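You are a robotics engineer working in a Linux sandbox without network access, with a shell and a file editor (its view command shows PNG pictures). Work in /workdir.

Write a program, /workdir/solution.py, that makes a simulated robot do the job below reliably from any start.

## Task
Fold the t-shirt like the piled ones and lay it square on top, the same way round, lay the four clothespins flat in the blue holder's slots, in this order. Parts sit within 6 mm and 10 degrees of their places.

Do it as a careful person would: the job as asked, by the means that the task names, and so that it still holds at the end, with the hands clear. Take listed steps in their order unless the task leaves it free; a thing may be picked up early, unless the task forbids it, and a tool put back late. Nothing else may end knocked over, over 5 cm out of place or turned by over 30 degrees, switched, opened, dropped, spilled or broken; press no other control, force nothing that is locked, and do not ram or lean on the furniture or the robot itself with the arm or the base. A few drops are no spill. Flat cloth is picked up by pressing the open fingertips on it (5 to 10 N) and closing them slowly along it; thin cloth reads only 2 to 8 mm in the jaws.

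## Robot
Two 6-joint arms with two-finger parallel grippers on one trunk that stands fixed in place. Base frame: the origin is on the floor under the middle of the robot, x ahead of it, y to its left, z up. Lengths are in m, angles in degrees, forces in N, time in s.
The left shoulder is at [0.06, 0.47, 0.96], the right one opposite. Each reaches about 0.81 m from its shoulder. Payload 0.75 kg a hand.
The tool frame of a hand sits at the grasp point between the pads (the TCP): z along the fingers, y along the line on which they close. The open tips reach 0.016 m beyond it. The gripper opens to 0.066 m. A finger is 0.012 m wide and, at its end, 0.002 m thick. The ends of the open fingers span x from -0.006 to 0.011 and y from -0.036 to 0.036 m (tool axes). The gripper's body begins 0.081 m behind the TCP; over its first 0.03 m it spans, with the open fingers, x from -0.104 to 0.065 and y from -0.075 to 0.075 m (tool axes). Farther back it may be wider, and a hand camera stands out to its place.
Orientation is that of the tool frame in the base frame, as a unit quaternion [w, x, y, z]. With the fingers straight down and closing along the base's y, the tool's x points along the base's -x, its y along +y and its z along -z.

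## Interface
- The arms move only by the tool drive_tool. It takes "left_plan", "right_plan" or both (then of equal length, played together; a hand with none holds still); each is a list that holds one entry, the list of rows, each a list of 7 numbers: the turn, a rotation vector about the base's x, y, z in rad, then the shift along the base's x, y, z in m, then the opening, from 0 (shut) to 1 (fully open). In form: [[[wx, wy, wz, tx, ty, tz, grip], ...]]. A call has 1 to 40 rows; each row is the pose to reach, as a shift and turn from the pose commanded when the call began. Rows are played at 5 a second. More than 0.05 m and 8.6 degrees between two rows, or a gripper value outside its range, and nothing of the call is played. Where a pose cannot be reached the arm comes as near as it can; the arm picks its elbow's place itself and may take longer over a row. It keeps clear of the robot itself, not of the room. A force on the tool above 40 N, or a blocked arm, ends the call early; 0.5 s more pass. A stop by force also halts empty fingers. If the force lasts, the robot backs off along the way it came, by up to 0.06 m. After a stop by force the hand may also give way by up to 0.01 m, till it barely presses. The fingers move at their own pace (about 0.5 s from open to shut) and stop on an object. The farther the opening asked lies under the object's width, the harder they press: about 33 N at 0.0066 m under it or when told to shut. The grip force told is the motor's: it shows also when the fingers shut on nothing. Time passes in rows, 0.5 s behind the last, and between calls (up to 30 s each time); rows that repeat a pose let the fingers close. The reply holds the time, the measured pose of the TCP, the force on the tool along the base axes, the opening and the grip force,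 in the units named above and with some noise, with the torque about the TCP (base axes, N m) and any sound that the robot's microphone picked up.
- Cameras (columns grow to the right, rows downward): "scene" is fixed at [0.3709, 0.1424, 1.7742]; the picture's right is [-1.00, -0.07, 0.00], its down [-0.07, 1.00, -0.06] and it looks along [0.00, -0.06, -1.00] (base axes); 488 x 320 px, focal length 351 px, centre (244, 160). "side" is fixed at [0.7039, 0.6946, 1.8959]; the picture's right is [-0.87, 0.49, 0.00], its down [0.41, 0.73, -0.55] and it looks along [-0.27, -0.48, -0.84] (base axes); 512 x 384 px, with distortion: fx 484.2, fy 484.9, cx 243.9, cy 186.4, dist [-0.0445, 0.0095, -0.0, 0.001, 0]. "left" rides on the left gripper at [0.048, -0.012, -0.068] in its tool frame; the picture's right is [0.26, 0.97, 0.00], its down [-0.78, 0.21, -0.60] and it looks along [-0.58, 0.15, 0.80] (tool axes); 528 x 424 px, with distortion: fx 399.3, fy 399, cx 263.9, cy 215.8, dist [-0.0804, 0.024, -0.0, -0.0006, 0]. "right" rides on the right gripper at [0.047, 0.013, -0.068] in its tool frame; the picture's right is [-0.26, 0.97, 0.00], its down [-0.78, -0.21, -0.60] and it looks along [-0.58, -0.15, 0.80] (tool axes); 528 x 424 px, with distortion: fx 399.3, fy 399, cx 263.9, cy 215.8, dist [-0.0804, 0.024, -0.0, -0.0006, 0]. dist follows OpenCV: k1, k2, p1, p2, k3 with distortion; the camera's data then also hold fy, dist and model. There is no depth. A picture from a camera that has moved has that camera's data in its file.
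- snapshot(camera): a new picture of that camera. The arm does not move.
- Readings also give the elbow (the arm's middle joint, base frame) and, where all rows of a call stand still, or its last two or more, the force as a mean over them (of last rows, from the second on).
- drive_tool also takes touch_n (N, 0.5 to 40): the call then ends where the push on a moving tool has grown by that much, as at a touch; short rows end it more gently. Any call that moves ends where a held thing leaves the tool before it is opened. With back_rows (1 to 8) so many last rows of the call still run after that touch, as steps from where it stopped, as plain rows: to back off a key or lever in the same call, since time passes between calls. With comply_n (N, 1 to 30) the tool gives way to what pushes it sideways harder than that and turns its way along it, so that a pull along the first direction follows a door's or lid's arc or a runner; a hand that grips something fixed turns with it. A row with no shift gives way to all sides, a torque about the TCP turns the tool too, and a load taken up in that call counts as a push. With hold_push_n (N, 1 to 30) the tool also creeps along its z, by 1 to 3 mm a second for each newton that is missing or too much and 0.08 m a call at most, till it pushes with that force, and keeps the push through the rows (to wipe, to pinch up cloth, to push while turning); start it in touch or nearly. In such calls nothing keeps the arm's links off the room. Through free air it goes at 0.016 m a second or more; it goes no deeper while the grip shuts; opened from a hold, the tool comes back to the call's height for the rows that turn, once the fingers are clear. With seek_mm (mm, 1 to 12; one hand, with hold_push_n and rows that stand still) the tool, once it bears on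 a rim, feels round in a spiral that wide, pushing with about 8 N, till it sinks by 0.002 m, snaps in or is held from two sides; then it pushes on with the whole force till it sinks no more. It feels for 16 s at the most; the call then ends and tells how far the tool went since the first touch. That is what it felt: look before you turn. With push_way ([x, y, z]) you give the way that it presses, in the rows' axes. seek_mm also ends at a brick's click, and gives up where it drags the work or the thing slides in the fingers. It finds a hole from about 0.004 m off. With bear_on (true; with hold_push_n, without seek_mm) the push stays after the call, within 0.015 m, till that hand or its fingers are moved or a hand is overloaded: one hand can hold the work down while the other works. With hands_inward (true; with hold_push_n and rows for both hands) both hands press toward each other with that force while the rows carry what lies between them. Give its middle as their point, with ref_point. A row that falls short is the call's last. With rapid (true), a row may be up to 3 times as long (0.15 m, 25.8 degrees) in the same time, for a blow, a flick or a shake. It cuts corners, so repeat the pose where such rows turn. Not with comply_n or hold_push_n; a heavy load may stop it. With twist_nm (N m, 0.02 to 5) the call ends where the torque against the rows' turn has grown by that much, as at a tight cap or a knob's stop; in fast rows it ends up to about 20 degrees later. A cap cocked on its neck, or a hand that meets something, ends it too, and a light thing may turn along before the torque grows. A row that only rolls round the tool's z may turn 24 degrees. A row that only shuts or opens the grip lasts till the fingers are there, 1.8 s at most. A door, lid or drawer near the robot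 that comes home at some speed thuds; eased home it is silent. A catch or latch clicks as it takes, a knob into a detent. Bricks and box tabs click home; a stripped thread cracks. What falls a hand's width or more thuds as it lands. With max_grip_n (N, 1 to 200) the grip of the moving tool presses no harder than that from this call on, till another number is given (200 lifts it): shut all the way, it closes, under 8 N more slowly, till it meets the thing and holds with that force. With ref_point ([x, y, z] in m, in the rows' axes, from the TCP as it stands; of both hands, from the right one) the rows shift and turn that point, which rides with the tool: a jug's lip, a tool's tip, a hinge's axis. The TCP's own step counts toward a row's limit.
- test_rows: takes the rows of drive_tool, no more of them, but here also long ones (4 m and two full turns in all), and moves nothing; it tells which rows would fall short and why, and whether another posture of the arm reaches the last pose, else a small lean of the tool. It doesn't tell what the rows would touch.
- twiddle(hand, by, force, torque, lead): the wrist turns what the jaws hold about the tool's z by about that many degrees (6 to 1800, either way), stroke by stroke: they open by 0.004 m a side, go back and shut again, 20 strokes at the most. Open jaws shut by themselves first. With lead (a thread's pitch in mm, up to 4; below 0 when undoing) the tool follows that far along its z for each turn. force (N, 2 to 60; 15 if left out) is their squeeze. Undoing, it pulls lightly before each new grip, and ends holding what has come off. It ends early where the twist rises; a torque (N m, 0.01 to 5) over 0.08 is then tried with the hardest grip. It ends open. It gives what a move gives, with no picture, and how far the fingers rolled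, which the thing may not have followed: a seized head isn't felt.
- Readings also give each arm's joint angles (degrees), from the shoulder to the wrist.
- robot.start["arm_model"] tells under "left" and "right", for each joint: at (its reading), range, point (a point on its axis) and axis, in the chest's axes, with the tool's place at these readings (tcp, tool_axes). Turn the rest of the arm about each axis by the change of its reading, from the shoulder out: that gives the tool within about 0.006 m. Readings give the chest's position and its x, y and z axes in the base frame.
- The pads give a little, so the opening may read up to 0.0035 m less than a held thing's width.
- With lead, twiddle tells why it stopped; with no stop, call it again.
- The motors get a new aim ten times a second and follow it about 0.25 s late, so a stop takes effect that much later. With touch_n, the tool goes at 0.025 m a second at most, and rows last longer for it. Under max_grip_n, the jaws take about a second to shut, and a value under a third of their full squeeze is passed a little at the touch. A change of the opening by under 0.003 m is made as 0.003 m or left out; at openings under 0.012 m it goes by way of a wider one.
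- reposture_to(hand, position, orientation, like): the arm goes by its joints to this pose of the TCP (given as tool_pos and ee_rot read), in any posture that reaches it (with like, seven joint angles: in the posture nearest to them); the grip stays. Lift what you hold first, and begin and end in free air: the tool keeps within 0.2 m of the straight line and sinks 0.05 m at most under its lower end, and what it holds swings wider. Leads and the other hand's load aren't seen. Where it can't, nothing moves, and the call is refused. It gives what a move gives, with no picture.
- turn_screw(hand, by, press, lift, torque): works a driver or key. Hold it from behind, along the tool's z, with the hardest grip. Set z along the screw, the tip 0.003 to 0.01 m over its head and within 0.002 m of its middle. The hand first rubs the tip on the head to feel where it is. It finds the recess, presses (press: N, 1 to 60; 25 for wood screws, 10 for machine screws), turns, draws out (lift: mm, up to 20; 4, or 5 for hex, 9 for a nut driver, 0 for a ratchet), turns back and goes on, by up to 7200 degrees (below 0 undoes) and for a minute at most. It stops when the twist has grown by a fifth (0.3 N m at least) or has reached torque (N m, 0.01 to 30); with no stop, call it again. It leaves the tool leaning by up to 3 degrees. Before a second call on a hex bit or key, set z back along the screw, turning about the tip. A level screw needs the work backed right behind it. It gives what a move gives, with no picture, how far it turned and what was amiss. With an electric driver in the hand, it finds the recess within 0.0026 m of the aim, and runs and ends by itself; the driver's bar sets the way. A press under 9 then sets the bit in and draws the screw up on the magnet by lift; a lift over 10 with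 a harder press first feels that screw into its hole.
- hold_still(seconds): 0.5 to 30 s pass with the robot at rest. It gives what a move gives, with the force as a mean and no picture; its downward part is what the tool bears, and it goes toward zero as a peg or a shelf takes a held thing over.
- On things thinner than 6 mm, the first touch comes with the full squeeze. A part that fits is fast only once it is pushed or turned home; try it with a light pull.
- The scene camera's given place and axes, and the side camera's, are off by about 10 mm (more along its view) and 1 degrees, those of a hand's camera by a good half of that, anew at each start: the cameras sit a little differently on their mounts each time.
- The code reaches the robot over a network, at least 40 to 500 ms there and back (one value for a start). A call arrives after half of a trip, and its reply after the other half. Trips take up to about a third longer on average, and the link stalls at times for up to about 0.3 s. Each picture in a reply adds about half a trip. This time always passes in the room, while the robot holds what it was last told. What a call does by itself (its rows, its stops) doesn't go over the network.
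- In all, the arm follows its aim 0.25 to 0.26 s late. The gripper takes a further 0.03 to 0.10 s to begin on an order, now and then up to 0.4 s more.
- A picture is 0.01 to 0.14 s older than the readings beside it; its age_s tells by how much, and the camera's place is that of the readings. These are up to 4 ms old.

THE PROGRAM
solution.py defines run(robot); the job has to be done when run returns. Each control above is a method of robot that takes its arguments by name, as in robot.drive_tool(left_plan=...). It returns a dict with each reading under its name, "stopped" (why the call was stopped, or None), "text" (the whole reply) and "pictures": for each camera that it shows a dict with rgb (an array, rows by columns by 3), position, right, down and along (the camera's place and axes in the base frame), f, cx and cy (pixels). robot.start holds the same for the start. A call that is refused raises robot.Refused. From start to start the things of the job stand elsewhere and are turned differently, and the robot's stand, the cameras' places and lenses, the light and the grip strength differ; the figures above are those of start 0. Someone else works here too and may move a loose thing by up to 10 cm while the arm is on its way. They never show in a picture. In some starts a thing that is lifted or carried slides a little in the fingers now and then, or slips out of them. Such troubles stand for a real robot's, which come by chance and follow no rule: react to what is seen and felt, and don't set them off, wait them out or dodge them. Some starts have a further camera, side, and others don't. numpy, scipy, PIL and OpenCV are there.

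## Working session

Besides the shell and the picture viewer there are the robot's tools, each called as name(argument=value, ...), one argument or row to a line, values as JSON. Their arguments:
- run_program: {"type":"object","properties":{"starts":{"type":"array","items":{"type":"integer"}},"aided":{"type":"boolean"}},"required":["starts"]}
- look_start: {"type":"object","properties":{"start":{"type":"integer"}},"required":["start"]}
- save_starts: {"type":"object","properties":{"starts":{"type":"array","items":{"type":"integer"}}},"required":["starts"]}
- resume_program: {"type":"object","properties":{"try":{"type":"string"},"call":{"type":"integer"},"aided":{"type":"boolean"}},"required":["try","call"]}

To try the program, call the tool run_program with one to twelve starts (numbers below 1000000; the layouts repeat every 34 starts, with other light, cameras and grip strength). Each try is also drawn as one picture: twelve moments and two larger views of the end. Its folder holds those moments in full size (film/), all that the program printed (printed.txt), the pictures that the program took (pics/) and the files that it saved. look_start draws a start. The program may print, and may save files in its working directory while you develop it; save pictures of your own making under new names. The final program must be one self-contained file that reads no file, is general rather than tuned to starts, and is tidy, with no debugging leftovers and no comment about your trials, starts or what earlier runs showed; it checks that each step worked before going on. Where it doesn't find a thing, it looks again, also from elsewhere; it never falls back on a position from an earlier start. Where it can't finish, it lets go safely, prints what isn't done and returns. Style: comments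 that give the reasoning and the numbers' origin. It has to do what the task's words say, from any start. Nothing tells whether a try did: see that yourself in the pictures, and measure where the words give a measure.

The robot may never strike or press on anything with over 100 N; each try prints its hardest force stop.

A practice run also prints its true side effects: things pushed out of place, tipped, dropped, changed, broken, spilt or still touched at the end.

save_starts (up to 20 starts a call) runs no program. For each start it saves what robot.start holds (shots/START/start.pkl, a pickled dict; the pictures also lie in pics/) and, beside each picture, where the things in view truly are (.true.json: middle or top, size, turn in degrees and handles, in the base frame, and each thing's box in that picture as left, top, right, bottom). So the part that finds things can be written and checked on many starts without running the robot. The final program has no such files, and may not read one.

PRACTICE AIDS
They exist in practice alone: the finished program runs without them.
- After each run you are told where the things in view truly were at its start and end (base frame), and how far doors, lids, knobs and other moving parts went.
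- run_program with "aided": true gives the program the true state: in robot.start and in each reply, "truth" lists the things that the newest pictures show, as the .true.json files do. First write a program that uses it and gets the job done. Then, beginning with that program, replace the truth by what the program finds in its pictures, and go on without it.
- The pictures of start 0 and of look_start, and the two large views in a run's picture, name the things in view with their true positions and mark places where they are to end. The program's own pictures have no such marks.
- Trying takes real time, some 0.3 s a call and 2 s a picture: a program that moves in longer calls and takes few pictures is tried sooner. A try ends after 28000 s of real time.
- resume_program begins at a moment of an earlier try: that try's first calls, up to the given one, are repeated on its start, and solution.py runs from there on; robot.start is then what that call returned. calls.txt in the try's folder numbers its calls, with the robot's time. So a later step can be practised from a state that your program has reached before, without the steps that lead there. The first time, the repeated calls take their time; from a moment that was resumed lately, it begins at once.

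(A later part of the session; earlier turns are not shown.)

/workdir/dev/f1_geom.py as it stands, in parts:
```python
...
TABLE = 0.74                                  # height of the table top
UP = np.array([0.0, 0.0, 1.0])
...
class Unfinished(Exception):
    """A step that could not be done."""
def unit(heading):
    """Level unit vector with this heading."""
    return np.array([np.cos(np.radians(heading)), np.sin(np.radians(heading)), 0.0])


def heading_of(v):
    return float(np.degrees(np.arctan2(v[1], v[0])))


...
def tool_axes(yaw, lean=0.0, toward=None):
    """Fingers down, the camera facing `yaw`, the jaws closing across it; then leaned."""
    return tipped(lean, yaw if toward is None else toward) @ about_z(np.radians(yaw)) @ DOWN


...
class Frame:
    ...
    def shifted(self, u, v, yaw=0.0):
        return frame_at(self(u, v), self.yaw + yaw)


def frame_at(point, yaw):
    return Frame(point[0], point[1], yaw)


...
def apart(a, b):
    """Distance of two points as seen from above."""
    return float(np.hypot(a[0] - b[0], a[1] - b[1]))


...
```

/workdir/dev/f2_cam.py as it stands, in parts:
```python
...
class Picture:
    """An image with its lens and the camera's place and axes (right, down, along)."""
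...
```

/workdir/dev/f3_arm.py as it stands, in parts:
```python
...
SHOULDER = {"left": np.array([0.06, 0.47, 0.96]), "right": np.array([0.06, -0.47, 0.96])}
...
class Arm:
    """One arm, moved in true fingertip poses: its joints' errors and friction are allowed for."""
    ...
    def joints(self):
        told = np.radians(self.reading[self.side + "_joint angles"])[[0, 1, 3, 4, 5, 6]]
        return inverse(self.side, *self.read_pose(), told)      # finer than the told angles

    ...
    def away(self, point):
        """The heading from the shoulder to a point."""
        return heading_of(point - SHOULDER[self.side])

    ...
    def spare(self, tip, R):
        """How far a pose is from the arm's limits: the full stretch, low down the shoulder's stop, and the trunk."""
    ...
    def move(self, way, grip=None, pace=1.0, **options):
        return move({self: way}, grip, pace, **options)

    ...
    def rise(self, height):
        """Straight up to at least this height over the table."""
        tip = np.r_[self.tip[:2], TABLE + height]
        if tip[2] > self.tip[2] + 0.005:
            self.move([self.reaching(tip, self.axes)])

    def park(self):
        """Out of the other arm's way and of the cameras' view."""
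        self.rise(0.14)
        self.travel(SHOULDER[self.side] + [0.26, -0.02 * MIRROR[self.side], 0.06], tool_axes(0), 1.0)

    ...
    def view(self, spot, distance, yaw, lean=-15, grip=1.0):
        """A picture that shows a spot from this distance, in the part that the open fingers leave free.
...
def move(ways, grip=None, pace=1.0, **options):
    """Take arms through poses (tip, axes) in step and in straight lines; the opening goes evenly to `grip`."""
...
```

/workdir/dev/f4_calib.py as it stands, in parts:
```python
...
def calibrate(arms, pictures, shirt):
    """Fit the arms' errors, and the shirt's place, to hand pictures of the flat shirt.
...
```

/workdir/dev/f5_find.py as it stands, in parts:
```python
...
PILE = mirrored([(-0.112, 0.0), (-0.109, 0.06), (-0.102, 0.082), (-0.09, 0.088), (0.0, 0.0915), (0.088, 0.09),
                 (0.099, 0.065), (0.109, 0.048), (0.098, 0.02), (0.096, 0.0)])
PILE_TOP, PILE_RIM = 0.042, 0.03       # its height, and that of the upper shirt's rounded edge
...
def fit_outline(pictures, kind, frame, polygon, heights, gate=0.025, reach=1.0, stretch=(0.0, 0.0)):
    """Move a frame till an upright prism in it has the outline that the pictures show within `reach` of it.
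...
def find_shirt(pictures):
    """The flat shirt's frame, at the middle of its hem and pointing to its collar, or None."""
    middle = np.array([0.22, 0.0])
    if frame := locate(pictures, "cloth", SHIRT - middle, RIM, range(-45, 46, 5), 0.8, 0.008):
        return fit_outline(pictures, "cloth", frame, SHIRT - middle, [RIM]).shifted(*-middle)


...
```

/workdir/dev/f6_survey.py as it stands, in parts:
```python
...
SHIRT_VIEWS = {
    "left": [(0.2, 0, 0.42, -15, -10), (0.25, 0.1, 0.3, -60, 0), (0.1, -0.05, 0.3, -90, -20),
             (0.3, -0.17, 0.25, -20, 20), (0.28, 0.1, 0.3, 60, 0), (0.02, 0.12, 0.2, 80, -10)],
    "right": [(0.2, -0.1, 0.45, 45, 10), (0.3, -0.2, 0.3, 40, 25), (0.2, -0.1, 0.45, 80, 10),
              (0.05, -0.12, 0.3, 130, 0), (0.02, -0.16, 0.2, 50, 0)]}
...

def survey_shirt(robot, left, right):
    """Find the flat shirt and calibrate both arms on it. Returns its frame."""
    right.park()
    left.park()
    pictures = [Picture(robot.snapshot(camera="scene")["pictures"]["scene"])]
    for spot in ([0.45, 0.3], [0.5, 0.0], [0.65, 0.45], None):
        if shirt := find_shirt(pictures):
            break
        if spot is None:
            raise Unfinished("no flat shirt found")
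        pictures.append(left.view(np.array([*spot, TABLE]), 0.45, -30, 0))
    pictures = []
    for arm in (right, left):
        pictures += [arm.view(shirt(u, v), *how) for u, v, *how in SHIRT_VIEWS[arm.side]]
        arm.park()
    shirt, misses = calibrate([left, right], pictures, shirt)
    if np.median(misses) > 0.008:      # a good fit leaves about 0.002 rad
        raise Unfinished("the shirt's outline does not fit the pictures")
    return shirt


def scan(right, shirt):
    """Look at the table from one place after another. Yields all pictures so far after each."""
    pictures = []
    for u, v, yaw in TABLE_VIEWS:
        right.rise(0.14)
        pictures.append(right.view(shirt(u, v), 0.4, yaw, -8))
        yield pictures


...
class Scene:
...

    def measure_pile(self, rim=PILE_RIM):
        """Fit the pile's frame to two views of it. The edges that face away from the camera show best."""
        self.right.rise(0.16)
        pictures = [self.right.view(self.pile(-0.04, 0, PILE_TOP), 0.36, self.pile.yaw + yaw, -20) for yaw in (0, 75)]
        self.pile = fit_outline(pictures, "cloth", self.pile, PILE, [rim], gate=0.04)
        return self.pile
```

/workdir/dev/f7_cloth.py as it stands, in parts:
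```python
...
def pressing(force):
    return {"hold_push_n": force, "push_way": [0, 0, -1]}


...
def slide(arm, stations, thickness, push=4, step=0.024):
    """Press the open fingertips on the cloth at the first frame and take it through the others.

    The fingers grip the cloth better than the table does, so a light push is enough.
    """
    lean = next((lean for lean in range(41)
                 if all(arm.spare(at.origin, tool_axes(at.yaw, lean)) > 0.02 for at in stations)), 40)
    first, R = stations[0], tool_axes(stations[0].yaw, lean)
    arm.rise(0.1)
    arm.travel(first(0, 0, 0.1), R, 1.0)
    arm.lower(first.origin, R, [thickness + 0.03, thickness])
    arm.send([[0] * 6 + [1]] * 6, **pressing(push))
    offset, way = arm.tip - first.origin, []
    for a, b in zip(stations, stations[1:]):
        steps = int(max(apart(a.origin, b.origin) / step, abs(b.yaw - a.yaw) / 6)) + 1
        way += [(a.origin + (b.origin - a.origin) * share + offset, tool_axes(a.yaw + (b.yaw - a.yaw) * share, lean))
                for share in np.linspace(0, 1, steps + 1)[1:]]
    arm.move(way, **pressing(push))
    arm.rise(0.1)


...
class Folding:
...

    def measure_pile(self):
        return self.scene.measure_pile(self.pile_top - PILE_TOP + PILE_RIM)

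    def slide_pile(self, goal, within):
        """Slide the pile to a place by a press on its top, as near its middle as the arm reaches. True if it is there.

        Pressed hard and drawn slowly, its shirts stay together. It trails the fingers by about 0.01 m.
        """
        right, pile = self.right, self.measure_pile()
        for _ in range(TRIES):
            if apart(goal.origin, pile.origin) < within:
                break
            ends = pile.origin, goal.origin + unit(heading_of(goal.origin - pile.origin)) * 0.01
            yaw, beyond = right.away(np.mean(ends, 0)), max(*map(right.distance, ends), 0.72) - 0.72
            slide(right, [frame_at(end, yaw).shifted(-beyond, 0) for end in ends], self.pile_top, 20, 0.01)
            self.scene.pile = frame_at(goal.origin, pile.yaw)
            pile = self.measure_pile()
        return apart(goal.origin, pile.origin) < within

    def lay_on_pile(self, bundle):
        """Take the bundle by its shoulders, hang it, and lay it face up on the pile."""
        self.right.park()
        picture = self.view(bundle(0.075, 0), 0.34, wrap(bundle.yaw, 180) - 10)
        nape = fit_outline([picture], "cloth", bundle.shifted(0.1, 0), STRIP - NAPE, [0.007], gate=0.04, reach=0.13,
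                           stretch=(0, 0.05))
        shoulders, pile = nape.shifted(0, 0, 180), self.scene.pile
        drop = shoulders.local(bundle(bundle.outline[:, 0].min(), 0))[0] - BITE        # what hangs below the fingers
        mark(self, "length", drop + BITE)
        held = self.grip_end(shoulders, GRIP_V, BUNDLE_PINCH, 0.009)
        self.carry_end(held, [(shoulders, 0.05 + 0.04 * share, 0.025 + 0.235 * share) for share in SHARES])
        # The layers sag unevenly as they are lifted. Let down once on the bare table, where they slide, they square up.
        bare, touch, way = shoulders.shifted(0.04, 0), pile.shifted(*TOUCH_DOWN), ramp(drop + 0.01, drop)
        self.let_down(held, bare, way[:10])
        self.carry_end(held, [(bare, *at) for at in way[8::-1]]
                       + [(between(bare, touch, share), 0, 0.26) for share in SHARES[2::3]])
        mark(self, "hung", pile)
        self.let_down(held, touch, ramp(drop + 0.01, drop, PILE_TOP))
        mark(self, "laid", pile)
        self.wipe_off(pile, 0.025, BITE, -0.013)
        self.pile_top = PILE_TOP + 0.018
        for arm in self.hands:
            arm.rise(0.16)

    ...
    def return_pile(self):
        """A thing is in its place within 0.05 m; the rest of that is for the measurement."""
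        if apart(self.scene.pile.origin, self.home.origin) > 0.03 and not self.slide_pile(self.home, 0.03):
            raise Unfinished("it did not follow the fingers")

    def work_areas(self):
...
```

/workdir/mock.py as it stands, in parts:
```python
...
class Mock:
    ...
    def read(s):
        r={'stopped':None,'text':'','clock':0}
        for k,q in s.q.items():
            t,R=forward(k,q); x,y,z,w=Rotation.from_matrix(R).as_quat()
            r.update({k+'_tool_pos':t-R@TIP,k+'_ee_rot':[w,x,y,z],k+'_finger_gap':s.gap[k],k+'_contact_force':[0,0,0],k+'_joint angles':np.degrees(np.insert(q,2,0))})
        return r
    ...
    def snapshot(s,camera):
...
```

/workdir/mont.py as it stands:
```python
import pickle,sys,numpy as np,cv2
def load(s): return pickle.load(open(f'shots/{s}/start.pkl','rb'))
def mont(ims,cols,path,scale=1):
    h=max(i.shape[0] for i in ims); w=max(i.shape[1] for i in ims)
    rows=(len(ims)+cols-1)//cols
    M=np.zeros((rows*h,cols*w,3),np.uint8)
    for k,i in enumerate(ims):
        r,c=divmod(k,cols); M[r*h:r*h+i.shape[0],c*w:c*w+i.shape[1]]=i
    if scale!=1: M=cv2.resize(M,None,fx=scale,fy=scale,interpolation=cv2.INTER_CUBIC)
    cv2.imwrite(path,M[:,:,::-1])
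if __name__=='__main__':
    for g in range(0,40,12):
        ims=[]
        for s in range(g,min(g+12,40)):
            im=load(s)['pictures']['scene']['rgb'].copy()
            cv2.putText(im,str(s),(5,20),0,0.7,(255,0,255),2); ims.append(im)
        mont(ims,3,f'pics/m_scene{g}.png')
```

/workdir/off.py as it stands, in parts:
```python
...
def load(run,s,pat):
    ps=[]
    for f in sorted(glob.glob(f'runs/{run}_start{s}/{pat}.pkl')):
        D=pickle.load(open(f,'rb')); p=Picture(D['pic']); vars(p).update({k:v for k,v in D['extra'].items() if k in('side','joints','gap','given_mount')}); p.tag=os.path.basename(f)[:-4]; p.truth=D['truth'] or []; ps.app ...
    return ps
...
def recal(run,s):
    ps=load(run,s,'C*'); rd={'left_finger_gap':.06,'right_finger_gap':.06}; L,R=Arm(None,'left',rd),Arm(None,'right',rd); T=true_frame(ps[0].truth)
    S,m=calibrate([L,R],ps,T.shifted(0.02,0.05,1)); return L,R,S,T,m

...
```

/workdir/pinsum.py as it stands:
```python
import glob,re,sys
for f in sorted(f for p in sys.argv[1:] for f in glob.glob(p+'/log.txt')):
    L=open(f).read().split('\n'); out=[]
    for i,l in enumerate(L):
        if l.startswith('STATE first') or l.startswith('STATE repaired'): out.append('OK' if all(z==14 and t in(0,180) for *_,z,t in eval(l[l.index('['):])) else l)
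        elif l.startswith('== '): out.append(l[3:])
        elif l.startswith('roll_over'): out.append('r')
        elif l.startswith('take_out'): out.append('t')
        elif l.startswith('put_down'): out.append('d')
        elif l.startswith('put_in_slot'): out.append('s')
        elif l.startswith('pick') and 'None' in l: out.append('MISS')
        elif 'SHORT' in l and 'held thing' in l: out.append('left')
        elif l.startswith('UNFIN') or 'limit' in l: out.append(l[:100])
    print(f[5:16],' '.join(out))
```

```bash
cd /workdir && python3 - <<'EOF'
s=open('dev/f6_survey.py').read()
a=s.index('def survey_shirt('); b=s.index('def scan(')
s=s[:a]+'''def sight_shirt(robot, left):
    """The flat shirt's rough frame from the fixed camera, if need be with the left hand's."""
    pictures = [Picture(robot.snapshot(camera="scene")["pictures"]["scene"])]
    for spot in ([0.45, 0.3], [0.5, 0.0], [0.65, 0.45]):
        if find_shirt(pictures):
            break
        pictures.append(left.view(np.array([*spot, TABLE]), 0.45, -30, 0))
    if shirt := find_shirt(pictures):
        return shirt
    raise Unfinished("no flat shirt found")


def survey_shirt(robot, left, right):
    """Find the flat shirt and calibrate both arms on it. Returns its frame.

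    A good fit leaves about 0.002 rad in each picture. If one is far off, all are taken once more.
    """
    right.park()
    left.park()
    for judged_by in (np.max, np.median):
        shirt, pictures = sight_shirt(robot, left), []
        for arm in (right, left):
            pictures += [arm.view(shirt(u, v), *how) for u, v, *how in SHIRT_VIEWS[arm.side]]
            arm.park()
        shirt, misses = calibrate([left, right], pictures, shirt)
        if judged_by(misses) < 0.009:
            return shirt
    raise Unfinished("the shirt's outline does not fit the pictures")


'''+s[b:]
s=s.replace('''    for spot in ([0.45, 0.3], [0.5, 0.0], [0.65, 0.45]):
        if find_shirt(pictures):
            break
        pictures.append(left.view(np.array([*spot, TABLE]), 0.45, -30, 0))
    if shirt := find_shirt(pictures):
        return shirt
    raise Unfinished("no flat shirt found")
''','''    spots = [[0.45, 0.3, TABLE], [0.5, 0.0, TABLE], [0.65, 0.45, TABLE]]
    while not (shirt := find_shirt(pictures)):
        if not spots:
            raise Unfinished("no flat shirt found")
        pictures.append(left.view(np.array(spots.pop(0)), 0.45, -30, 0))
    return shirt
''')
open('dev/f6_survey.py','w').write(s)
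EOF
sed -n '/== M/,/== Y/p;/== E/,/== P/p' runs/038_start75/log.txt | cut -c1-260; grep -n "hold_push" runs/038_start75/calls.txt | tail -8 | cut -c1-300
```

```text
== M
  pic M0 right
  pic M1 right
  fit (-1.1, 0.9, -0.1) [221. 183.] 0.91 [ 0.733 -0.203] 5.3
   SHORT right 0.214 [ 0.576 -0.061  0.778]  ['rightan: row 1 (row 1: joint 2 at its end (1 is at the shoulder); short by 0.009 m and 2.0 degrees)']
   SHORT right 0.047 [ 0.735 -0.204  0.84 ]  []
  pic M2 right
  pic M3 right
  fit (21.0, 30.4, 3.5) [221. 183.] 0.14 [ 0.598 -0.035] 8.8
   SHORT right 0.021 [ 0.572 -0.077  0.743]  []
   SHORT right 0.037 [ 0.578 -0.056  0.84 ]  []
  pic M4 right
  pic M5 right
  fit (28.2, 28.3, 0.2) [221. 183.] 0.14 [ 0.604 -0.035] 9.0
   SHORT right 0.036 [ 0.58  -0.061  0.84 ]  []
  pic M6 right
  pic M7 right
  fit (28.3, 28.4, 0.0) [221. 183.] 0.14 [ 0.604 -0.035] 9.0
   SHORT right 0.023 [ 0.571 -0.079  0.743]  []
   SHORT right 0.039 [ 0.58  -0.058  0.84 ]  []
  pic M8 right
  pic M9 right
  fit (28.1, 27.9, -0.1) [221. 183.] 0.14 [ 0.604 -0.035] 8.9
== Y
== E
  pic E0 right
>> E [(8, 221, 22), (13, 148, 26), (-77, 248, 20), (-79, 142, 15), (-9, 183, 6)] 0.26 47
  centre (-84.2, 185.0) pile (-6.7, 1.0, -0.4) believed (-108.3, 178.0, 3.9) lower [(11.6, 6.0, -2.0)]
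  pic E1 right
== B
  pic B0 right
  pic B1 right
  fit (23.7, 2.6, 0.5) [221. 183.] 0.26 [ 0.627 -0.029] 9.3
   SHORT right 0.147 [ 0.729 -0.218  0.761]  ['rightan: row 11 (row 11: joint 2 at its end (1 is at the shoulder); short by 0.006 m and 0.0 degrees)']
   SHORT right 0.063 [ 0.671 -0.084  0.84 ]  []
  pic B2 right
  pic B3 right
  fit (2.2, -26.0, 11.3) [221. 183.] 0.16 [ 0.74  -0.229] 20.6
== F
  pic F0 right
>> F [(45, 195, 21), (39, 128, 27), (-36, 229, 17), (-52, 129, 7), (25, 159, 7)] 0.26 48
  centre (-53.0, 171.9) pile (26.9, -48.4, 8.6) believed (-19.3, 25.7, 6.6) lower [(12.6, 9.2, -3.0)]
   SHORT right 0.035 [ 0.705 -0.4    0.809]  ['rightan: row 24 (row 24: joint 2 at its end (1 is at the shoulder); short by 0.008 m and 2.0 degrees)']
  pic F1 right
== P
```

```bash
cd /workdir && for s in 70 71 74 76 77 80 82 84 85 86 87; do echo "--- $s"; sed -n '/== S/,/== K/p;/== M/,/== Y/p;/== B/,/== F/p' runs/038_start$s/log.txt | grep -v "pic " | cut -c1-170 | tr '\n' '|'; echo; grep -A1 ">> F" runs/038_start$s/log.txt | tail -1 | cut -c1-200; done
```

```text
--- 70
== S|  fit (2.8, 2.9, 2.1) [221. 183.] 0.8 [ 0.659 -0.131] -2.9|== K|== M|  fit (-0.3, 0.0, 0.0) [221. 183.] 0.9 [ 0.659 -0.131] -2.8|   SHORT right 0.043 [ 0.572 -0.047  0.78 ]  []|   SHORT right 0.073 [ 0.61  -0.066  0.84 ]  []|  fit (-3.1, 11.0, 0.9) [221. 183.] 0.73 [ 0.57  -0.046] -1.9|== Y|== B|  fit (-5.6, 2.8, -3.1) [221. 183.] 0.47 [ 0.565 -0.043] -5.0|   SHORT right 0.045 [ 0.672 -0.133  0.793]  []|   SHORT right 0.064 [ 0.66  -0.089  0.84 ]  []|  fit (-4.0, -3.6, -2.8) [221. 183.] 0.52 [ 0.655 -0.135] -7.8|== F|
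  centre (-10.1, 10.0) pile (-0.7, -6.6, -3.1) believed (-3.6, 3.0, -1.8) lower [(9.2, -1.0, -2.0)]
--- 71
== S|  fit (1.5, -6.9, 1.5) [221. 183.] 0.81 [ 0.617 -0.206] 16.5|== K|== M|  fit (0.6, 0.4, 0.2) [221. 183.] 0.87 [ 0.618 -0.206] 16.7|   SHORT right 0.04 [ 0.559 -0.108  0.775]  []|   SHORT right 0.067 [ 0.591 -0.132  0.84 ]  []|  fit (4.9, 5.2, 0.8) [221. 183.] 0.86 [ 0.563 -0.113] 17.5|== Y|== B|  fit (-4.8, 4.3, -2.3) [221. 183.] 0.64 [ 0.557 -0.11 ] 15.2|   SHORT right 0.042 [ 0.628 -0.212  0.79 ]  []|   SHORT right 0.062 [ 0.619 -0.171  0.84 ]  []|  fit (-6.2, 6.0, -2.0) [221. 183.] 0.57 [ 0.61  -0.202] 13.2|== F|
  centre (-11.4, -0.2) pile (-7.6, 3.6, -2.5) believed (1.4, 2.6, -0.8) lower [(12.6, 9.2, -3.0)]
--- 74
== S|   SHORT right 0.081 [0.185 0.003 1.042]  ['rightan: row 18 (row 18: joint 5 at its end (1 is at the shoulder); short by 0.009 m and 1.0 degrees)']|  fit (0.3, -3.6, 0.4) [221. 183.] 0.85 [ 0.603 -0.252] 10.4|== K|== M|  fit (-0.9, 0.4, 0.2) [221. 183.] 0.94 [ 0.602 -0.251] 10.6|   SHORT right 0.036 [ 0.518 -0.137  0.779]  []|   SHORT right 0.065 [ 0.549 -0.153  0.84 ]  []|  fit (-0.3, 5.1, 0.1) [221. 183.] 0.85 [ 0.521 -0.139] 10.8|== Y|== B|  fit (-0.9, 2.5, -5.9) [221. 183.] 0.72 [ 0.52  -0.137] 4.9|   SHORT right 0.04 [ 0.613 -0.257  0.793]  []|   SHORT right 0.058 [ 0.605 -0.218  0.84 ]  []|  fit (-7.1, 10.3, -1.2) [221. 183.] 0.61 [ 0.595 -0.242] 3.7|== F|
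  centre (-10.0, 0.8) pile (-5.7, 12.8, -0.4) believed (-0.3, -1.8, -6.3) lower [(12.7, 8.9, -3.0)]
--- 76
== S|  fit (0.5, -3.0, 0.0) [221. 183.] 0.84 [ 0.669 -0.239] 10.0|== K|== M|  fit (-1.1, 0.7, -0.0) [221. 183.] 0.86 [ 0.668 -0.238] 10.0|   SHORT right 0.043 [ 0.548 -0.11   0.782]  []|   SHORT right 0.072 [ 0.586 -0.129  0.84 ]  []|  fit (0.2, 8.7, 0.7) [221. 183.] 0.95 [ 0.545 -0.11 ] 10.7|== Y|== B|  fit (-12.3, 2.5, -2.6) [221. 183.] 0.64 [ 0.532 -0.11 ] 8.0|   SHORT right 0.044 [ 0.684 -0.24   0.795]  []|   SHORT right 0.059 [ 0.676 -0.197  0.84 ]  []|  fit (0.9, 3.7, -3.2) [221. 183.] 0.61 [ 0.669 -0.235] 4.8|== F|
  centre (-24.2, 0.8) pile (6.5, 2.8, -1.0) believed (-5.5, 0.8, -4.2) lower [(12.6, 9.1, -3.0)]
--- 77
== S|   SHORT right 0.059 [0.156 0.018 1.018]  ['rightan: row 21 (row 21: joint 5 at its end (1 is at the shoulder); short by 0.009 m and 1.0 degrees)']|   SHORT right 0.059 [ 0.208 -0.045  0.994]  ['rightan: row 8 (row 8: joint 5 at its end (1 is at the shoulder); short by 0.017 m and 3.0 degrees)']|  fit (1.4, -3.5, -1.7) [221. 183.] 0.76 [ 0.508 -0.197] 3.3|== K|== M|  fit (-0.6, -0.2, 0.0) [221. 183.] 0.83 [ 0.507 -0.198] 3.3|   SHORT right 0.026 [ 0.481 -0.147  0.775]  []|   SHORT right 0.04 [ 0.503 -0.162  0.84 ]  []|  fit (7.3, -2.5, -2.0) [221. 183.] 0.85 [ 0.493 -0.161] 1.3|== Y|== B|  fit (-7.2, 2.9, -6.3) [221. 183.] 0.6 [ 0.486 -0.158] -5.0|   SHORT right 0.027 [ 0.515 -0.205  0.789]  []|   SHORT right 0.045 [ 0.509 -0.179  0.84 ]  []|  fit (-2.8, 2.9, -2.1) [221. 183.] 0.54 [ 0.505 -0.194] -7.1|== F|
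  centre (-22.0, -1.0) pile (4.3, 0.2, -3.3) believed (-6.8, 2.7, -7.1) lower [(10.0, 3.0, -3.0)]
--- 80
== S|  fit (11.5, -7.9, -0.0) [221. 183.] 0.82 [ 0.627 -0.218] 10.0|== K|== M|  fit (0.5, -0.2, 0.2) [221. 183.] 0.87 [ 0.627 -0.218] 10.2|   SHORT right 0.041 [ 0.527 -0.124  0.778]  []|   SHORT right 0.069 [ 0.563 -0.145  0.84 ]  []|  fit (3.0, 2.5, 1.1) [221. 183.] 0.78 [ 0.533 -0.13 ] 11.3|== Y|== B|  fit (-2.0, 2.6, -3.4) [221. 183.] 0.6 [ 0.531 -0.128] 7.9|   SHORT right 0.038 [ 0.643 -0.221  0.793]  []|   SHORT right 0.06 [ 0.634 -0.184  0.84 ]  []|  fit (-4.7, -7.0, -0.9) [221. 183.] 0.57 [ 0.623 -0.225] 7.0|== F|
  centre (-6.4, 4.2) pile (-3.3, -8.7, 0.0) believed (-1.7, 1.9, -3.0) lower [(12.9, 9.9, -3.0)]
--- 82
== S|  fit (2.1, -3.7, -0.3) [221. 183.] 0.85 [ 0.652 -0.186] -5.3|== K|== M|  fit (-0.3, 0.3, 0.0) [221. 183.] 0.81 [ 0.652 -0.186] -5.3|   SHORT right 0.042 [ 0.544 -0.074  0.782]  []|   SHORT right 0.073 [ 0.581 -0.096  0.84 ]  []|  fit (-2.1, 6.5, 0.6) [221. 183.] 0.78 [ 0.539 -0.078] -4.7|== Y|== B|  fit (-2.1, 4.4, -5.5) [221. 183.] 0.41 [ 0.537 -0.074] -10.1|   SHORT right 0.048 [ 0.667 -0.19   0.794]  []|   SHORT right 0.064 [ 0.655 -0.143  0.84 ]  []|  fit (6.4, -5.8, 0.4) [221. 183.] 0.44 [ 0.657 -0.193] -9.7|== F|
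  centre (-24.9, 4.6) pile (5.7, -4.6, -2.7) believed (0.3, -1.7, -1.7) lower [(8.5, -2.8, -3.0)]
--- 84
== S|  fit (0.4, -6.2, -0.3) [221. 183.] 0.79 [ 0.621 -0.158] 9.7|== K|== M|  fit (1.1, 1.1, 0.2) [221. 183.] 0.83 [ 0.622 -0.157] 9.8|   SHORT right 0.039 [ 0.547 -0.102  0.777]  []|   SHORT right 0.069 [ 0.581 -0.121  0.84 ]  []|  fit (-3.6, 4.6, 1.2) [221. 183.] 0.72 [ 0.548 -0.105] 11.0|== Y|== B|  fit (-1.9, -1.6, -2.0) [221. 183.] 0.53 [ 0.546 -0.107] 9.0|   SHORT right 0.037 [ 0.636 -0.16   0.791]  []|   SHORT right 0.062 [ 0.625 -0.125  0.84 ]  []|  fit (3.5, 1.8, -3.1) [221. 183.] 0.5 [ 0.625 -0.156] 5.9|== F|
  centre (-14.1, 0.5) pile (2.0, 2.7, 0.3) believed (1.5, -1.0, -4.1) lower [(12.7, 8.9, -2.0)]
--- 85
== S|  fit (-2.6, -2.7, 0.6) [221. 183.] 0.9 [ 0.63  -0.215] 20.6|== K|== M|  fit (-0.2, 0.4, -0.0) [221. 183.] 0.98 [ 0.63  -0.215] 20.6|   SHORT right 0.038 [ 0.546 -0.132  0.778]  []|   SHORT right 0.066 [ 0.579 -0.151  0.84 ]  []|  fit (3.7, 1.9, 1.1) [221. 183.] 0.96 [ 0.551 -0.136] 21.7|== Y|== B|  fit (-2.4, 1.0, -0.7) [221. 183.] 0.57 [ 0.549 -0.136] 21.0|   SHORT right 0.039 [ 0.644 -0.218  0.791]  []|   SHORT right 0.057 [ 0.634 -0.18   0.84 ]  []|  fit (-0.5, 5.7, 0.1) [221. 183.] 0.57 [ 0.628 -0.21 ] 21.2|== F|
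  centre (-15.6, -1.2) pile (-0.3, 9.1, 1.4) believed (-0.3, -3.5, -0.8) lower [(10.0, 3.5, -2.0)]
--- 86
== S|   SHORT right 0.053 [ 0.206 -0.019  0.987]  ['rightan: row 8 (row 8: joint 5 at its end (1 is at the shoulder); short by 0.012 m and 2.0 degrees)']|  fit (6.4, -1.8, 0.5) [221. 183.] 0.88 [ 0.583 -0.096] -24.5|== K|== M|  fit (-0.4, 0.7, 0.2) [221. 183.] 0.85 [ 0.583 -0.096] -24.2|   SHORT right 0.033 [ 0.494 -0.079  0.781]  []|   SHORT right 0.063 [ 0.526 -0.087  0.84 ]  []|  fit (-1.0, -0.4, -1.0) [221. 183.] 0.84 [ 0.501 -0.081] -25.2|== Y|== B|  fit (5.6, -1.8, -6.1) [221. 183.] 0.52 [ 0.505 -0.085] -31.2|   SHORT right 0.029 [ 0.599 -0.094  0.794]  []|   SHORT right 0.051 [ 0.586 -0.068  0.84 ]  []|  fit (-15.4, 13.0, 4.5) [221. 183.] 0.68 [ 0.577 -0.077] -26.8|== F|
  centre (-11.6, 0.8) pile (-11.2, 19.5, -2.5) believed (-2.4, -4.9, 0.2) lower [(7.5, 7.2, -3.0)]
--- 87
== S|  fit (6.7, 9.6, 0.1) [221. 183.] 0.69 [ 0.683 -0.165] 20.1|== K|== M|  fit (0.5, 0.5, 0.6) [221. 183.] 0.73 [ 0.683 -0.164] 20.6|   SHORT right 0.044 [ 0.597 -0.068  0.77 ]  []|   SHORT right 0.083 [ 0.634 -0.092  0.84 ]  []|  fit (0.8, 3.1, -1.5) [221. 183.] 0.66 [ 0.598 -0.075] 19.1|== Y|== B|  fit (-5.0, 6.1, -5.5) [221. 183.] 0.37 [ 0.591 -0.071] 13.6|   SHORT right 0.043 [ 0.696 -0.168  0.783]  []|   SHORT right 0.069 [ 0.686 -0.126  0.84 ]  []|  fit (-5.7, 3.8, 0.1) [221. 183.] 0.26 [ 0.677 -0.162] 13.7|== F|
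  centre (-20.1, 6.2) pile (-1.7, -10.3, -0.1) believed (-3.6, 14.8, -6.3) lower [(10.6, 5.7, -2.0)]
```

```bash
cd /workdir && cat > t.py <<'EOF'
exec(open('off.py').read())
rd={'left_finger_gap':.06,'right_finger_gap':.06}; R=Arm(None,'right',rd)
for lean in (35,40,45):
    print(lean,[ (z,round(max(r for r in np.arange(0.5,0.8,0.002) if R.spare(np.array([0.06+r,-0.47,z]),tool_axes(0,lean))>0),3)) for z in (0.78,0.74,0.72,0.70,0.68)])
for s in (75,):
    L,R,S,T,m=recal('038',s); print(np.degrees(R.offsets),R.shift*1000)
D=[]
for s in range(34):
    tr=[]
    for f in glob.glob(f'shots/{s}/pics/*.true.json'):
        import json; j=json.load(open(f)); tr+= j if isinstance(j,list) else j.get('things',[])
    P=[t for t in tr if t['name']=='folded orange t-shirt']
    if P: D.append((round(apart(P[0]['centre'],SHOULDER['right']),3),s))
print(sorted(D))
for s in (70,76,82,87,75):
    J=pickle.load(open(f'runs/038_start{s}/joints.pkl','rb'))
    for i,j in enumerate(J):
        if j['opt'].get('hold_push_n')==20: print(s,np.degrees(j['q0']).round(),np.degrees(j['q']).round(),j['miss']*1000,j['F'],'| rise miss',J[i+1]['miss']*1000,J[i+1]['F'],'| next',J[i+2]['miss']*1000)
EOF
python3 t.py
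```

```text
35 [(0.78, 0.716), (0.74, 0.706), (0.72, 0.698), (0.7, 0.69), (0.68, 0.68)]
40 [(0.78, 0.728), (0.74, 0.718), (0.72, 0.71), (0.7, 0.7), (0.68, 0.688)]
45 [(0.78, 0.74), (0.74, 0.726), (0.72, 0.718), (0.7, 0.708), (0.68, 0.694)]
[ 0.1  0.7 -0.5 -1.1 -2.5  2. ] [-10.8   1.3   3.1]
[(0.524, 9), (0.539, 24), (0.571, 20), (0.584, 27), (0.585, 6), (0.593, 10), (0.598, 5), (0.605, 1), (0.606, 4), (0.616, 3), (0.62, 12), (0.624, 17), (0.626, 30), (0.634, 33), (0.64, 25), (0.641, 28), (0.642, 18), (0.643, 22), (0.644, 23), (0.645, 16), (0.649, 8), (0.657, 21), (0.658, 14), (0.671, 13), (0.689, 2), (0.689, 32), (0.696, 19), (0.697, 26), (0.706, 31), (0.724, 7), (0.74, 0), (0.741, 15)]
70 [ 28.  59.  54.  11.  27. -17.] [ 37.  55.  63. -10.  21.  12.] [ 38.1 -19.7   0.5] [ 8.8 -1.1 18.1] | rise miss [-42.5  19.1 -56.4] [ 5.7  4.3 -2. ] | next [-3.7  1.2 -8.7]
70 [ 41.  52.  67. -12.  22.  15.] [ 30.  63.  45.  10.  34. -15.] [-12.2  43.5  -0.8] [-10.1   2.9  19.3] | rise miss [  8.1 -45.1 -45. ] [8.1 4.7 0.1] | next [ -0.6  -2.9 -10.9]
76 [ 20.  58.  52.   4.  45. -12.] [ 35.  49.  69. -10.  34.  14.] [ 37.8 -19.4  -1.4] [ 9.1 -3.9 21. ] | rise miss [-44.2  22.5 -52. ] [ 5.3  4.  -2. ] | next [-2.6 -0.6 -6. ]
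76 [ 39.  43.  78. -11.  31.  17.] [ 23.  59.  46.   5.  48. -11.] [-8.4 42.8  1.5] [-10.9   3.9  20.4] | rise miss [  0.4 -40.9 -41.9] [ 5.1  2.7 -0.5] | next [ 3.4 -5.9 -9.9]
82 [ 25.  58.  52.   4.  41. -16.] [ 37.  51.  66. -10.  33.   8.] [ 36.4 -21.5  -1.3] [ 9.6 -3.  21.5] | rise miss [-44.7  18.4 -54.9] [ 3.7  3.1 -3. ] | next [-0.9  1.9 -4.3]
82 [ 41.  48.  71. -11.  32.  11.] [ 28.  60.  47.   5.  45. -16.] [-11.8  46.1   1.5] [-10.6   2.8  20.7] | rise miss [  5.8 -47.1 -42.6] [7.7 3.6 0.6] | next [-0.4 -1.9 -9.2]
87 [26. 59. 54.  4. 26. -6.] [ 36.  56.  62. -19.  20.  23.] [ 37.  -23.5  -1.1] [ 7.8 -2.4 19.1] | rise miss [-48.2  23.8 -62.6] [ 2.   2.  -1.8] | next [ 1.4  0.4 -2.3]
87 [ 40.  51.  68. -20.  20.  26.] [29. 60. 50.  4. 27. -6.] [-9.7 41.9 -1.6] [-9.6  5.2 18.8] | rise miss [  1.1 -48.9 -49.2] [ 5.8  3.  -1.7] | next [ 0.3  1.2 -4.9]
75 [ 19.  69.  35.  14.  37. -20.] [ 19.  69.  34.  12.  38. -19.] [ 158.9 -142.7    0.5] [ 1.7  1.1 10. ] | rise miss [-13.3  -0.8 -45.1] [ 8.3  3.3 -2.1] | next [ 2.8 -1.2  0.1]
75 [38. 62. 55.  1. 25. -2.] [38. 55. 71.  6. 12. -8.] [ 5.7 20.4  0.3] [6.4 7.3 4.6] | rise miss [ -2.1 -19.8 -30.9] [-0.1  0.9 -2.2] | next [ 2.2  0.7 -1.9]
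75 [38. 63. 52.  2. 27. -4.] [37. 55. 71.  7. 12. -9.] [ 5.6 15.7 -2.9] [7.3 7.3 3.9] | rise miss [ -6.2 -17.  -31.4] [ 0.   0.8 -2.3] | next [ 3.4  0.8 -1.4]
75 [38. 63. 53.  1. 27. -2.] [37. 55. 72.  7. 10. -8.] [ 9.  20.9  0.3] [7.1 8.6 6.3] | rise miss [ -5.4 -18.6 -33.4] [ 2.2  1.2 -2.1] | next [ 0.8 -1.1 -3. ]
75 [ 39.  65.  44. -10.  34.  15.] [32. 68. 44.  1. 26. -2.] [-58.5 134.2  -9.7] [-1.2  4.4 16.1] | rise miss [  0.4 -35.4 -51.7] [ 5.4  3.4 -2. ] | next [ 1.1 -0.6 -1. ]
```

```bash
cd /workdir && python3 - <<'EOF'
s=open('dev/f7_cloth.py').read()
s=s.replace('''    The fingers grip the cloth better than the table does, so a light push is enough.
    """''','''    The fingers grip the cloth better than the table does, so a light push is enough. Returns how far they went.
    """''')
s=s.replace('''    offset, way = arm.tip - first.origin, []
''','''    start, way = arm.tip, []
''')
s=s.replace('''        way += [(a.origin + (b.origin - a.origin) * share + offset, tool_axes(a.yaw + (b.yaw - a.yaw) * share, lean))
                for share in np.linspace(0, 1, steps + 1)[1:]]
    arm.move(way, **pressing(push))
    arm.rise(0.1)
''','''        way += [(start + a.origin + (b.origin - a.origin) * share - first.origin,
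                 tool_axes(a.yaw + (b.yaw - a.yaw) * share, lean)) for share in np.linspace(0, 1, steps + 1)[1:]]
    arm.move(way, **pressing(push))
    arm.rise(0.1)
    return arm.tip - start
''')
a=s.index('    def slide_pile('); b=s.index('    def lay_on_pile(')
s=s[:a]+'''    def slide_pile(self, goal, within):
        """Slide the pile to a place by a press on its top, as near its middle as the arm reaches.

        Pressed hard and drawn slowly, its shirts stay together. It trails the fingers by about 0.01 m. For that
        press the soft arm has to be able to aim 0.06 m below them, or the call ends short.
        """
        right, pile = self.right, self.measure_pile()
        for margin in (0.015, 0.015, 0.025, 0.035):
            if apart(goal.origin, pile.origin) < within:
                return
            ends = np.array([pile.origin, goal.origin + unit(heading_of(goal.origin - pile.origin)) * 0.01])
            yaw = right.away(ends.mean(0))
            beyond = max(margin - right.spare(ends + UP * (PILE_TOP - 0.06), tool_axes(yaw, 40)).min(), 0)
            went = slide(right, [frame_at(end, yaw).shifted(-beyond, 0) for end in ends], self.pile_top, 20, 0.01)
            self.scene.pile = frame_at(pile.origin + went, pile.yaw)
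            pile = self.measure_pile()
        if apart(goal.origin, pile.origin) > within + 0.015:
            raise Unfinished("the pile did not follow the fingers")

'''+s[b:]
s=s.replace('''        if apart(self.scene.pile.origin, self.home.origin) > 0.03 and not self.slide_pile(self.home, 0.03):
            raise Unfinished("it did not follow the fingers")
''','''        if apart(self.scene.pile.origin, self.home.origin) > 0.03:
            self.slide_pile(self.home, 0.03)
''')
open('dev/f7_cloth.py','w').write(s)
s=open('dev/f6_survey.py').read()
a=s.index('    def measure_pile(')
s=s[:a]+'''    def measure_pile(self, rim=PILE_RIM):
        """Fit the pile's frame to two views of it. The edges that face away from the camera show best.

        A sound fit holds along 0.4 m or more. Under 0.3 m, the pile is sought all round its last place.
        """
        for _ in range(3):
            last = self.pile
            self.right.rise(0.16)
            pictures = [self.right.view(last(-0.04, 0, PILE_TOP), 0.36, last.yaw + yaw, -20) for yaw in (0, 75)]
            self.pile = fit_outline(pictures, "cloth", last, PILE, [rim], gate=0.04)
            if self.pile.support > 0.3:
                return self.pile
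            self.pile = max((fit_outline(pictures, "cloth", last.shifted(u, v), PILE, [rim], gate=0.04)
                             for u in (-0.07, 0, 0.07) for v in (-0.07, 0, 0.07)), key=lambda fitted: fitted.support)
        raise Unfinished("the pile does not have the outline it should have")
'''
open('dev/f6_survey.py','w').write(s)
EOF
python3 pinsum.py 'runs/038*' | cut -c1-220; grep -h "  slot" runs/038_start7[45]/log.txt | cut -c1-200
```

```text
038_start70 C S K d d d L D R W H T M Y E B F P s s s s
038_start71 C S K d L D R W H T M Y E B F P s s s s
038_start74 C S K d L D R W H T M Y E B F P s s s s t d s
038_start75 C S K d L D R W H T M Y E B F P s s s s t d s t d s
038_start76 C S K d L D R W H T M Y E B F P MISS s s s s
038_start77 C S K d L D R W H T M Y E B F P s s s s
038_start80 C S K d L D R W H T M Y E B F P s s s s
038_start82 C S K d d d L D R W H T M Y E B F P s s s MISS MISS s
038_start84 C S K d d L D R W H T M Y E B F P s s s s
038_start85 C S K L D R W H T M Y E B F P s s MISS s MISS s
038_start86 C S K d L D R W H T M Y E B F P s s s s
038_start87 C S K MISS d MISS L D R W H T M Y E B F P MISS MISS MISS MISS MISS MISS MISS MISS s MISS MISS MISS MISS d MISS MISS
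  slot [221.5  15.5] ('tilt', 0, 'z', 14) seen (-1.6, 0.7, 0.0) own (-1.6, 0.7, 0.0) true (-1.2, 0.8, -0.0)
  slot [211.2  15.5] ('tilt', 0, 'z', 14) seen (-0.4, 0.1, 0.3) own (-0.4, 0.1, 0.3) true (0.6, 0.5, 0.0)
  slot [188.5  15.5] ('tilt', 0, 'z', 14) seen (0.6, -1.5, -1.4) own (0.6, -1.5, -1.4) true (1.8, -2.0, -1.0)
  slot [217.7  15.5] ('tilt', 0, 'z', 14) seen (-3.9, 0.3, 0.0) own (-3.9, 0.3, 0.0) true (-2.0, -0.5, 0.0)
  slot [208.   15.5] ('tilt', 0, 'z', 14) seen (-1.8, 0.5, 0.0) own (-1.8, 0.5, 0.0) true (0.0, 0.1, 0.0)
  slot [206.5  15.5] ('tilt', 0, 'z', 14) seen (-0.5, 0.3, 0.0) own (-0.5, 0.3, 0.0) true (1.6, 0.7, 0.0)
  slot [184.5  15.5] ('tilt', 0, 'z', 14) seen (0.8, -1.4, -1.0) own (0.8, -1.4, -1.0) true (2.8, -1.8, -2.0)
  slot [218.5  15.5] ('tilt', 0, 'z', 14) seen (-2.5, -1.6, -1.0) own (-2.5, -1.6, -1.0) true (-0.6, -2.2, -1.0)
  slot [277.   15.5] ('tilt', 5, 'z', 18) seen (4.9, -3.9, 0.3) own (4.9, -3.9, 0.3) true (4.0, -3.0, 1.0)
  slot [248.5  15.5] ('tilt', 0, 'z', 14) seen (-0.7, -3.0, 0.0) own (-0.7, -3.0, 0.0) true (-1.0, -2.0, 0.0)
  slot [242.2  15.5] ('tilt', 0, 'z', 14) seen (1.1, -1.2, 0.7) own (1.1, -1.2, 0.7) true (1.0, -1.0, 1.0)
  slot [246.8  15.5] ('tilt', 0, 'z', 14) seen (0.6, -0.8, -0.7) own (0.6, -0.8, -0.7) true (1.0, -1.0, -1.0)
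  slot [221.2  16. ] ('tilt', 7, 'z', 17) seen (3.6, -1.6, -0.3) own (3.6, -1.6, -0.3) true (3.0, -2.0, 0.0)
  slot [253.   15.5] ('tilt', 0, 'z', 14) seen (-0.8, -2.3, 0.0) own (-0.8, -2.3, 0.0) true (-1.0, -2.0, 0.0)
  slot [245.7  15.5] ('tilt', 0, 'z', 14) seen (1.2, -0.5, 0.7) own (1.2, -0.5, 0.7) true (2.0, 0.0, 1.0)
  slot [232.8  15.5] ('tilt', 0, 'z', 14) seen (0.5, -0.3, -0.7) own (0.5, -0.3, -0.7) true (1.0, -1.0, 0.0)
  slot [241.8  15. ] ('tilt', 0, 'z', 14) seen (-0.2, -2.3, 0.0) own (-0.2, -2.3, 0.0) true (-1.0, -2.0, 0.0)
  slot [244.8  15. ] ('tilt', 0, 'z', 14) seen (-0.5, -2.4, -0.3) own (-0.5, -2.4, -0.3) true (-1.0, -2.0, 0.0)
  slot [237.7  15.5] ('tilt', 0, 'z', 14) seen (1.1, -0.3, 0.7) own (1.1, -0.3, 0.7) true (1.0, -1.0, 1.0)
  slot [238.2  15.5] ('tilt', 0, 'z', 14) seen (0.2, -0.2, -0.7) own (0.2, -0.2, -0.7) true (1.0, -1.0, 0.0)
```

```bash
cd /workdir && PILE=1 H=0.19 W=0.16 RES=0.001 Z=0.05 C=6 python3 rect.py 038 F0 70 71 74 76 77 80 82 84 85 86 87; python3 ev.py 038 F0 70 71 74 76 77 80 82 84 85 86 87
```

```text
    70 near L( -91  108) R( -83  -78) far L( 111   71) R(  83  -92) neck(  90   12) hem   85 | seen far  122 left  114 right  -94 | top  83 len 209
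    71 near L(-100   90) R(-100  -82) far L( 105   70) R(  87  -79) neck(  79   -1) hem   86 | seen far  124 left   98 right  -92 | top  83 len 224
    74 near L( -87   94) R( -97  -83) far L( 119   58) R(  80 -103) neck(  87   -9) hem   85 | seen far  117 left  100 right -106 | top  81 len 209
    76 near L(-109   96) R(-115  -89) far L(  87   84) R(  79  -94) neck(  69  -18) hem   75 | seen far  106 left  104 right  -97 | top  77 len 218
    77 near L(-102  102) R(-126  -87) far L(  96   70) R(  79  -99) neck(  78   -8) hem   78 | seen far  105 left  104 right -102 | top  74 len 219
    80 near L( -83   99) R( -91  -74) far L( 118   69) R( 107  -75) neck(  80    2) hem   88 | seen far  123 left  101 right  -89 | top  80 len 211
    82 near L(-103  103) R(-120  -83) far L( 106   66) R(  90  -81) neck(  64    1) hem   79 | seen far  112 left  108 right  -95 | top  77 len 223
    84 near L(-104   96) R( -97  -91) far L( 109   76) R( 103  -84) neck(  81   -2) hem   90 | seen far  113 left   95 right  -95 | top  77 len 213
    85 near L(-103   92) R(-103  -95) far L( 109   64) R( 102  -86) neck(  61   -9) hem   77 | seen far  114 left   97 right -105 | top  88 len 217
    86 near L( -88  104) R(-105  -82) far L( 103   85) R(  78 -100) neck(  61   -4) hem   74 | seen far  105 left  117 right  -98 | top  84 len 201
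    87 near L(-111  101) R(-118  -78) far L(  83  100) R(  85  -84) neck(  80    5) hem   80 | seen far  112 left  111 right  -94 | top  74 len 226
  mean near L( -98   99) R(-105  -84) far L( 104   74) R(  89  -89) neck(  76   -3) hem   82 | seen far  114 left  105 right  -97 | top  80
    sd near L(   9    5) R(  13    6) far L(  11   11) R(  10    9) neck(  10    8) hem    5 | seen far    7 left    7 right    5 | top   4
```

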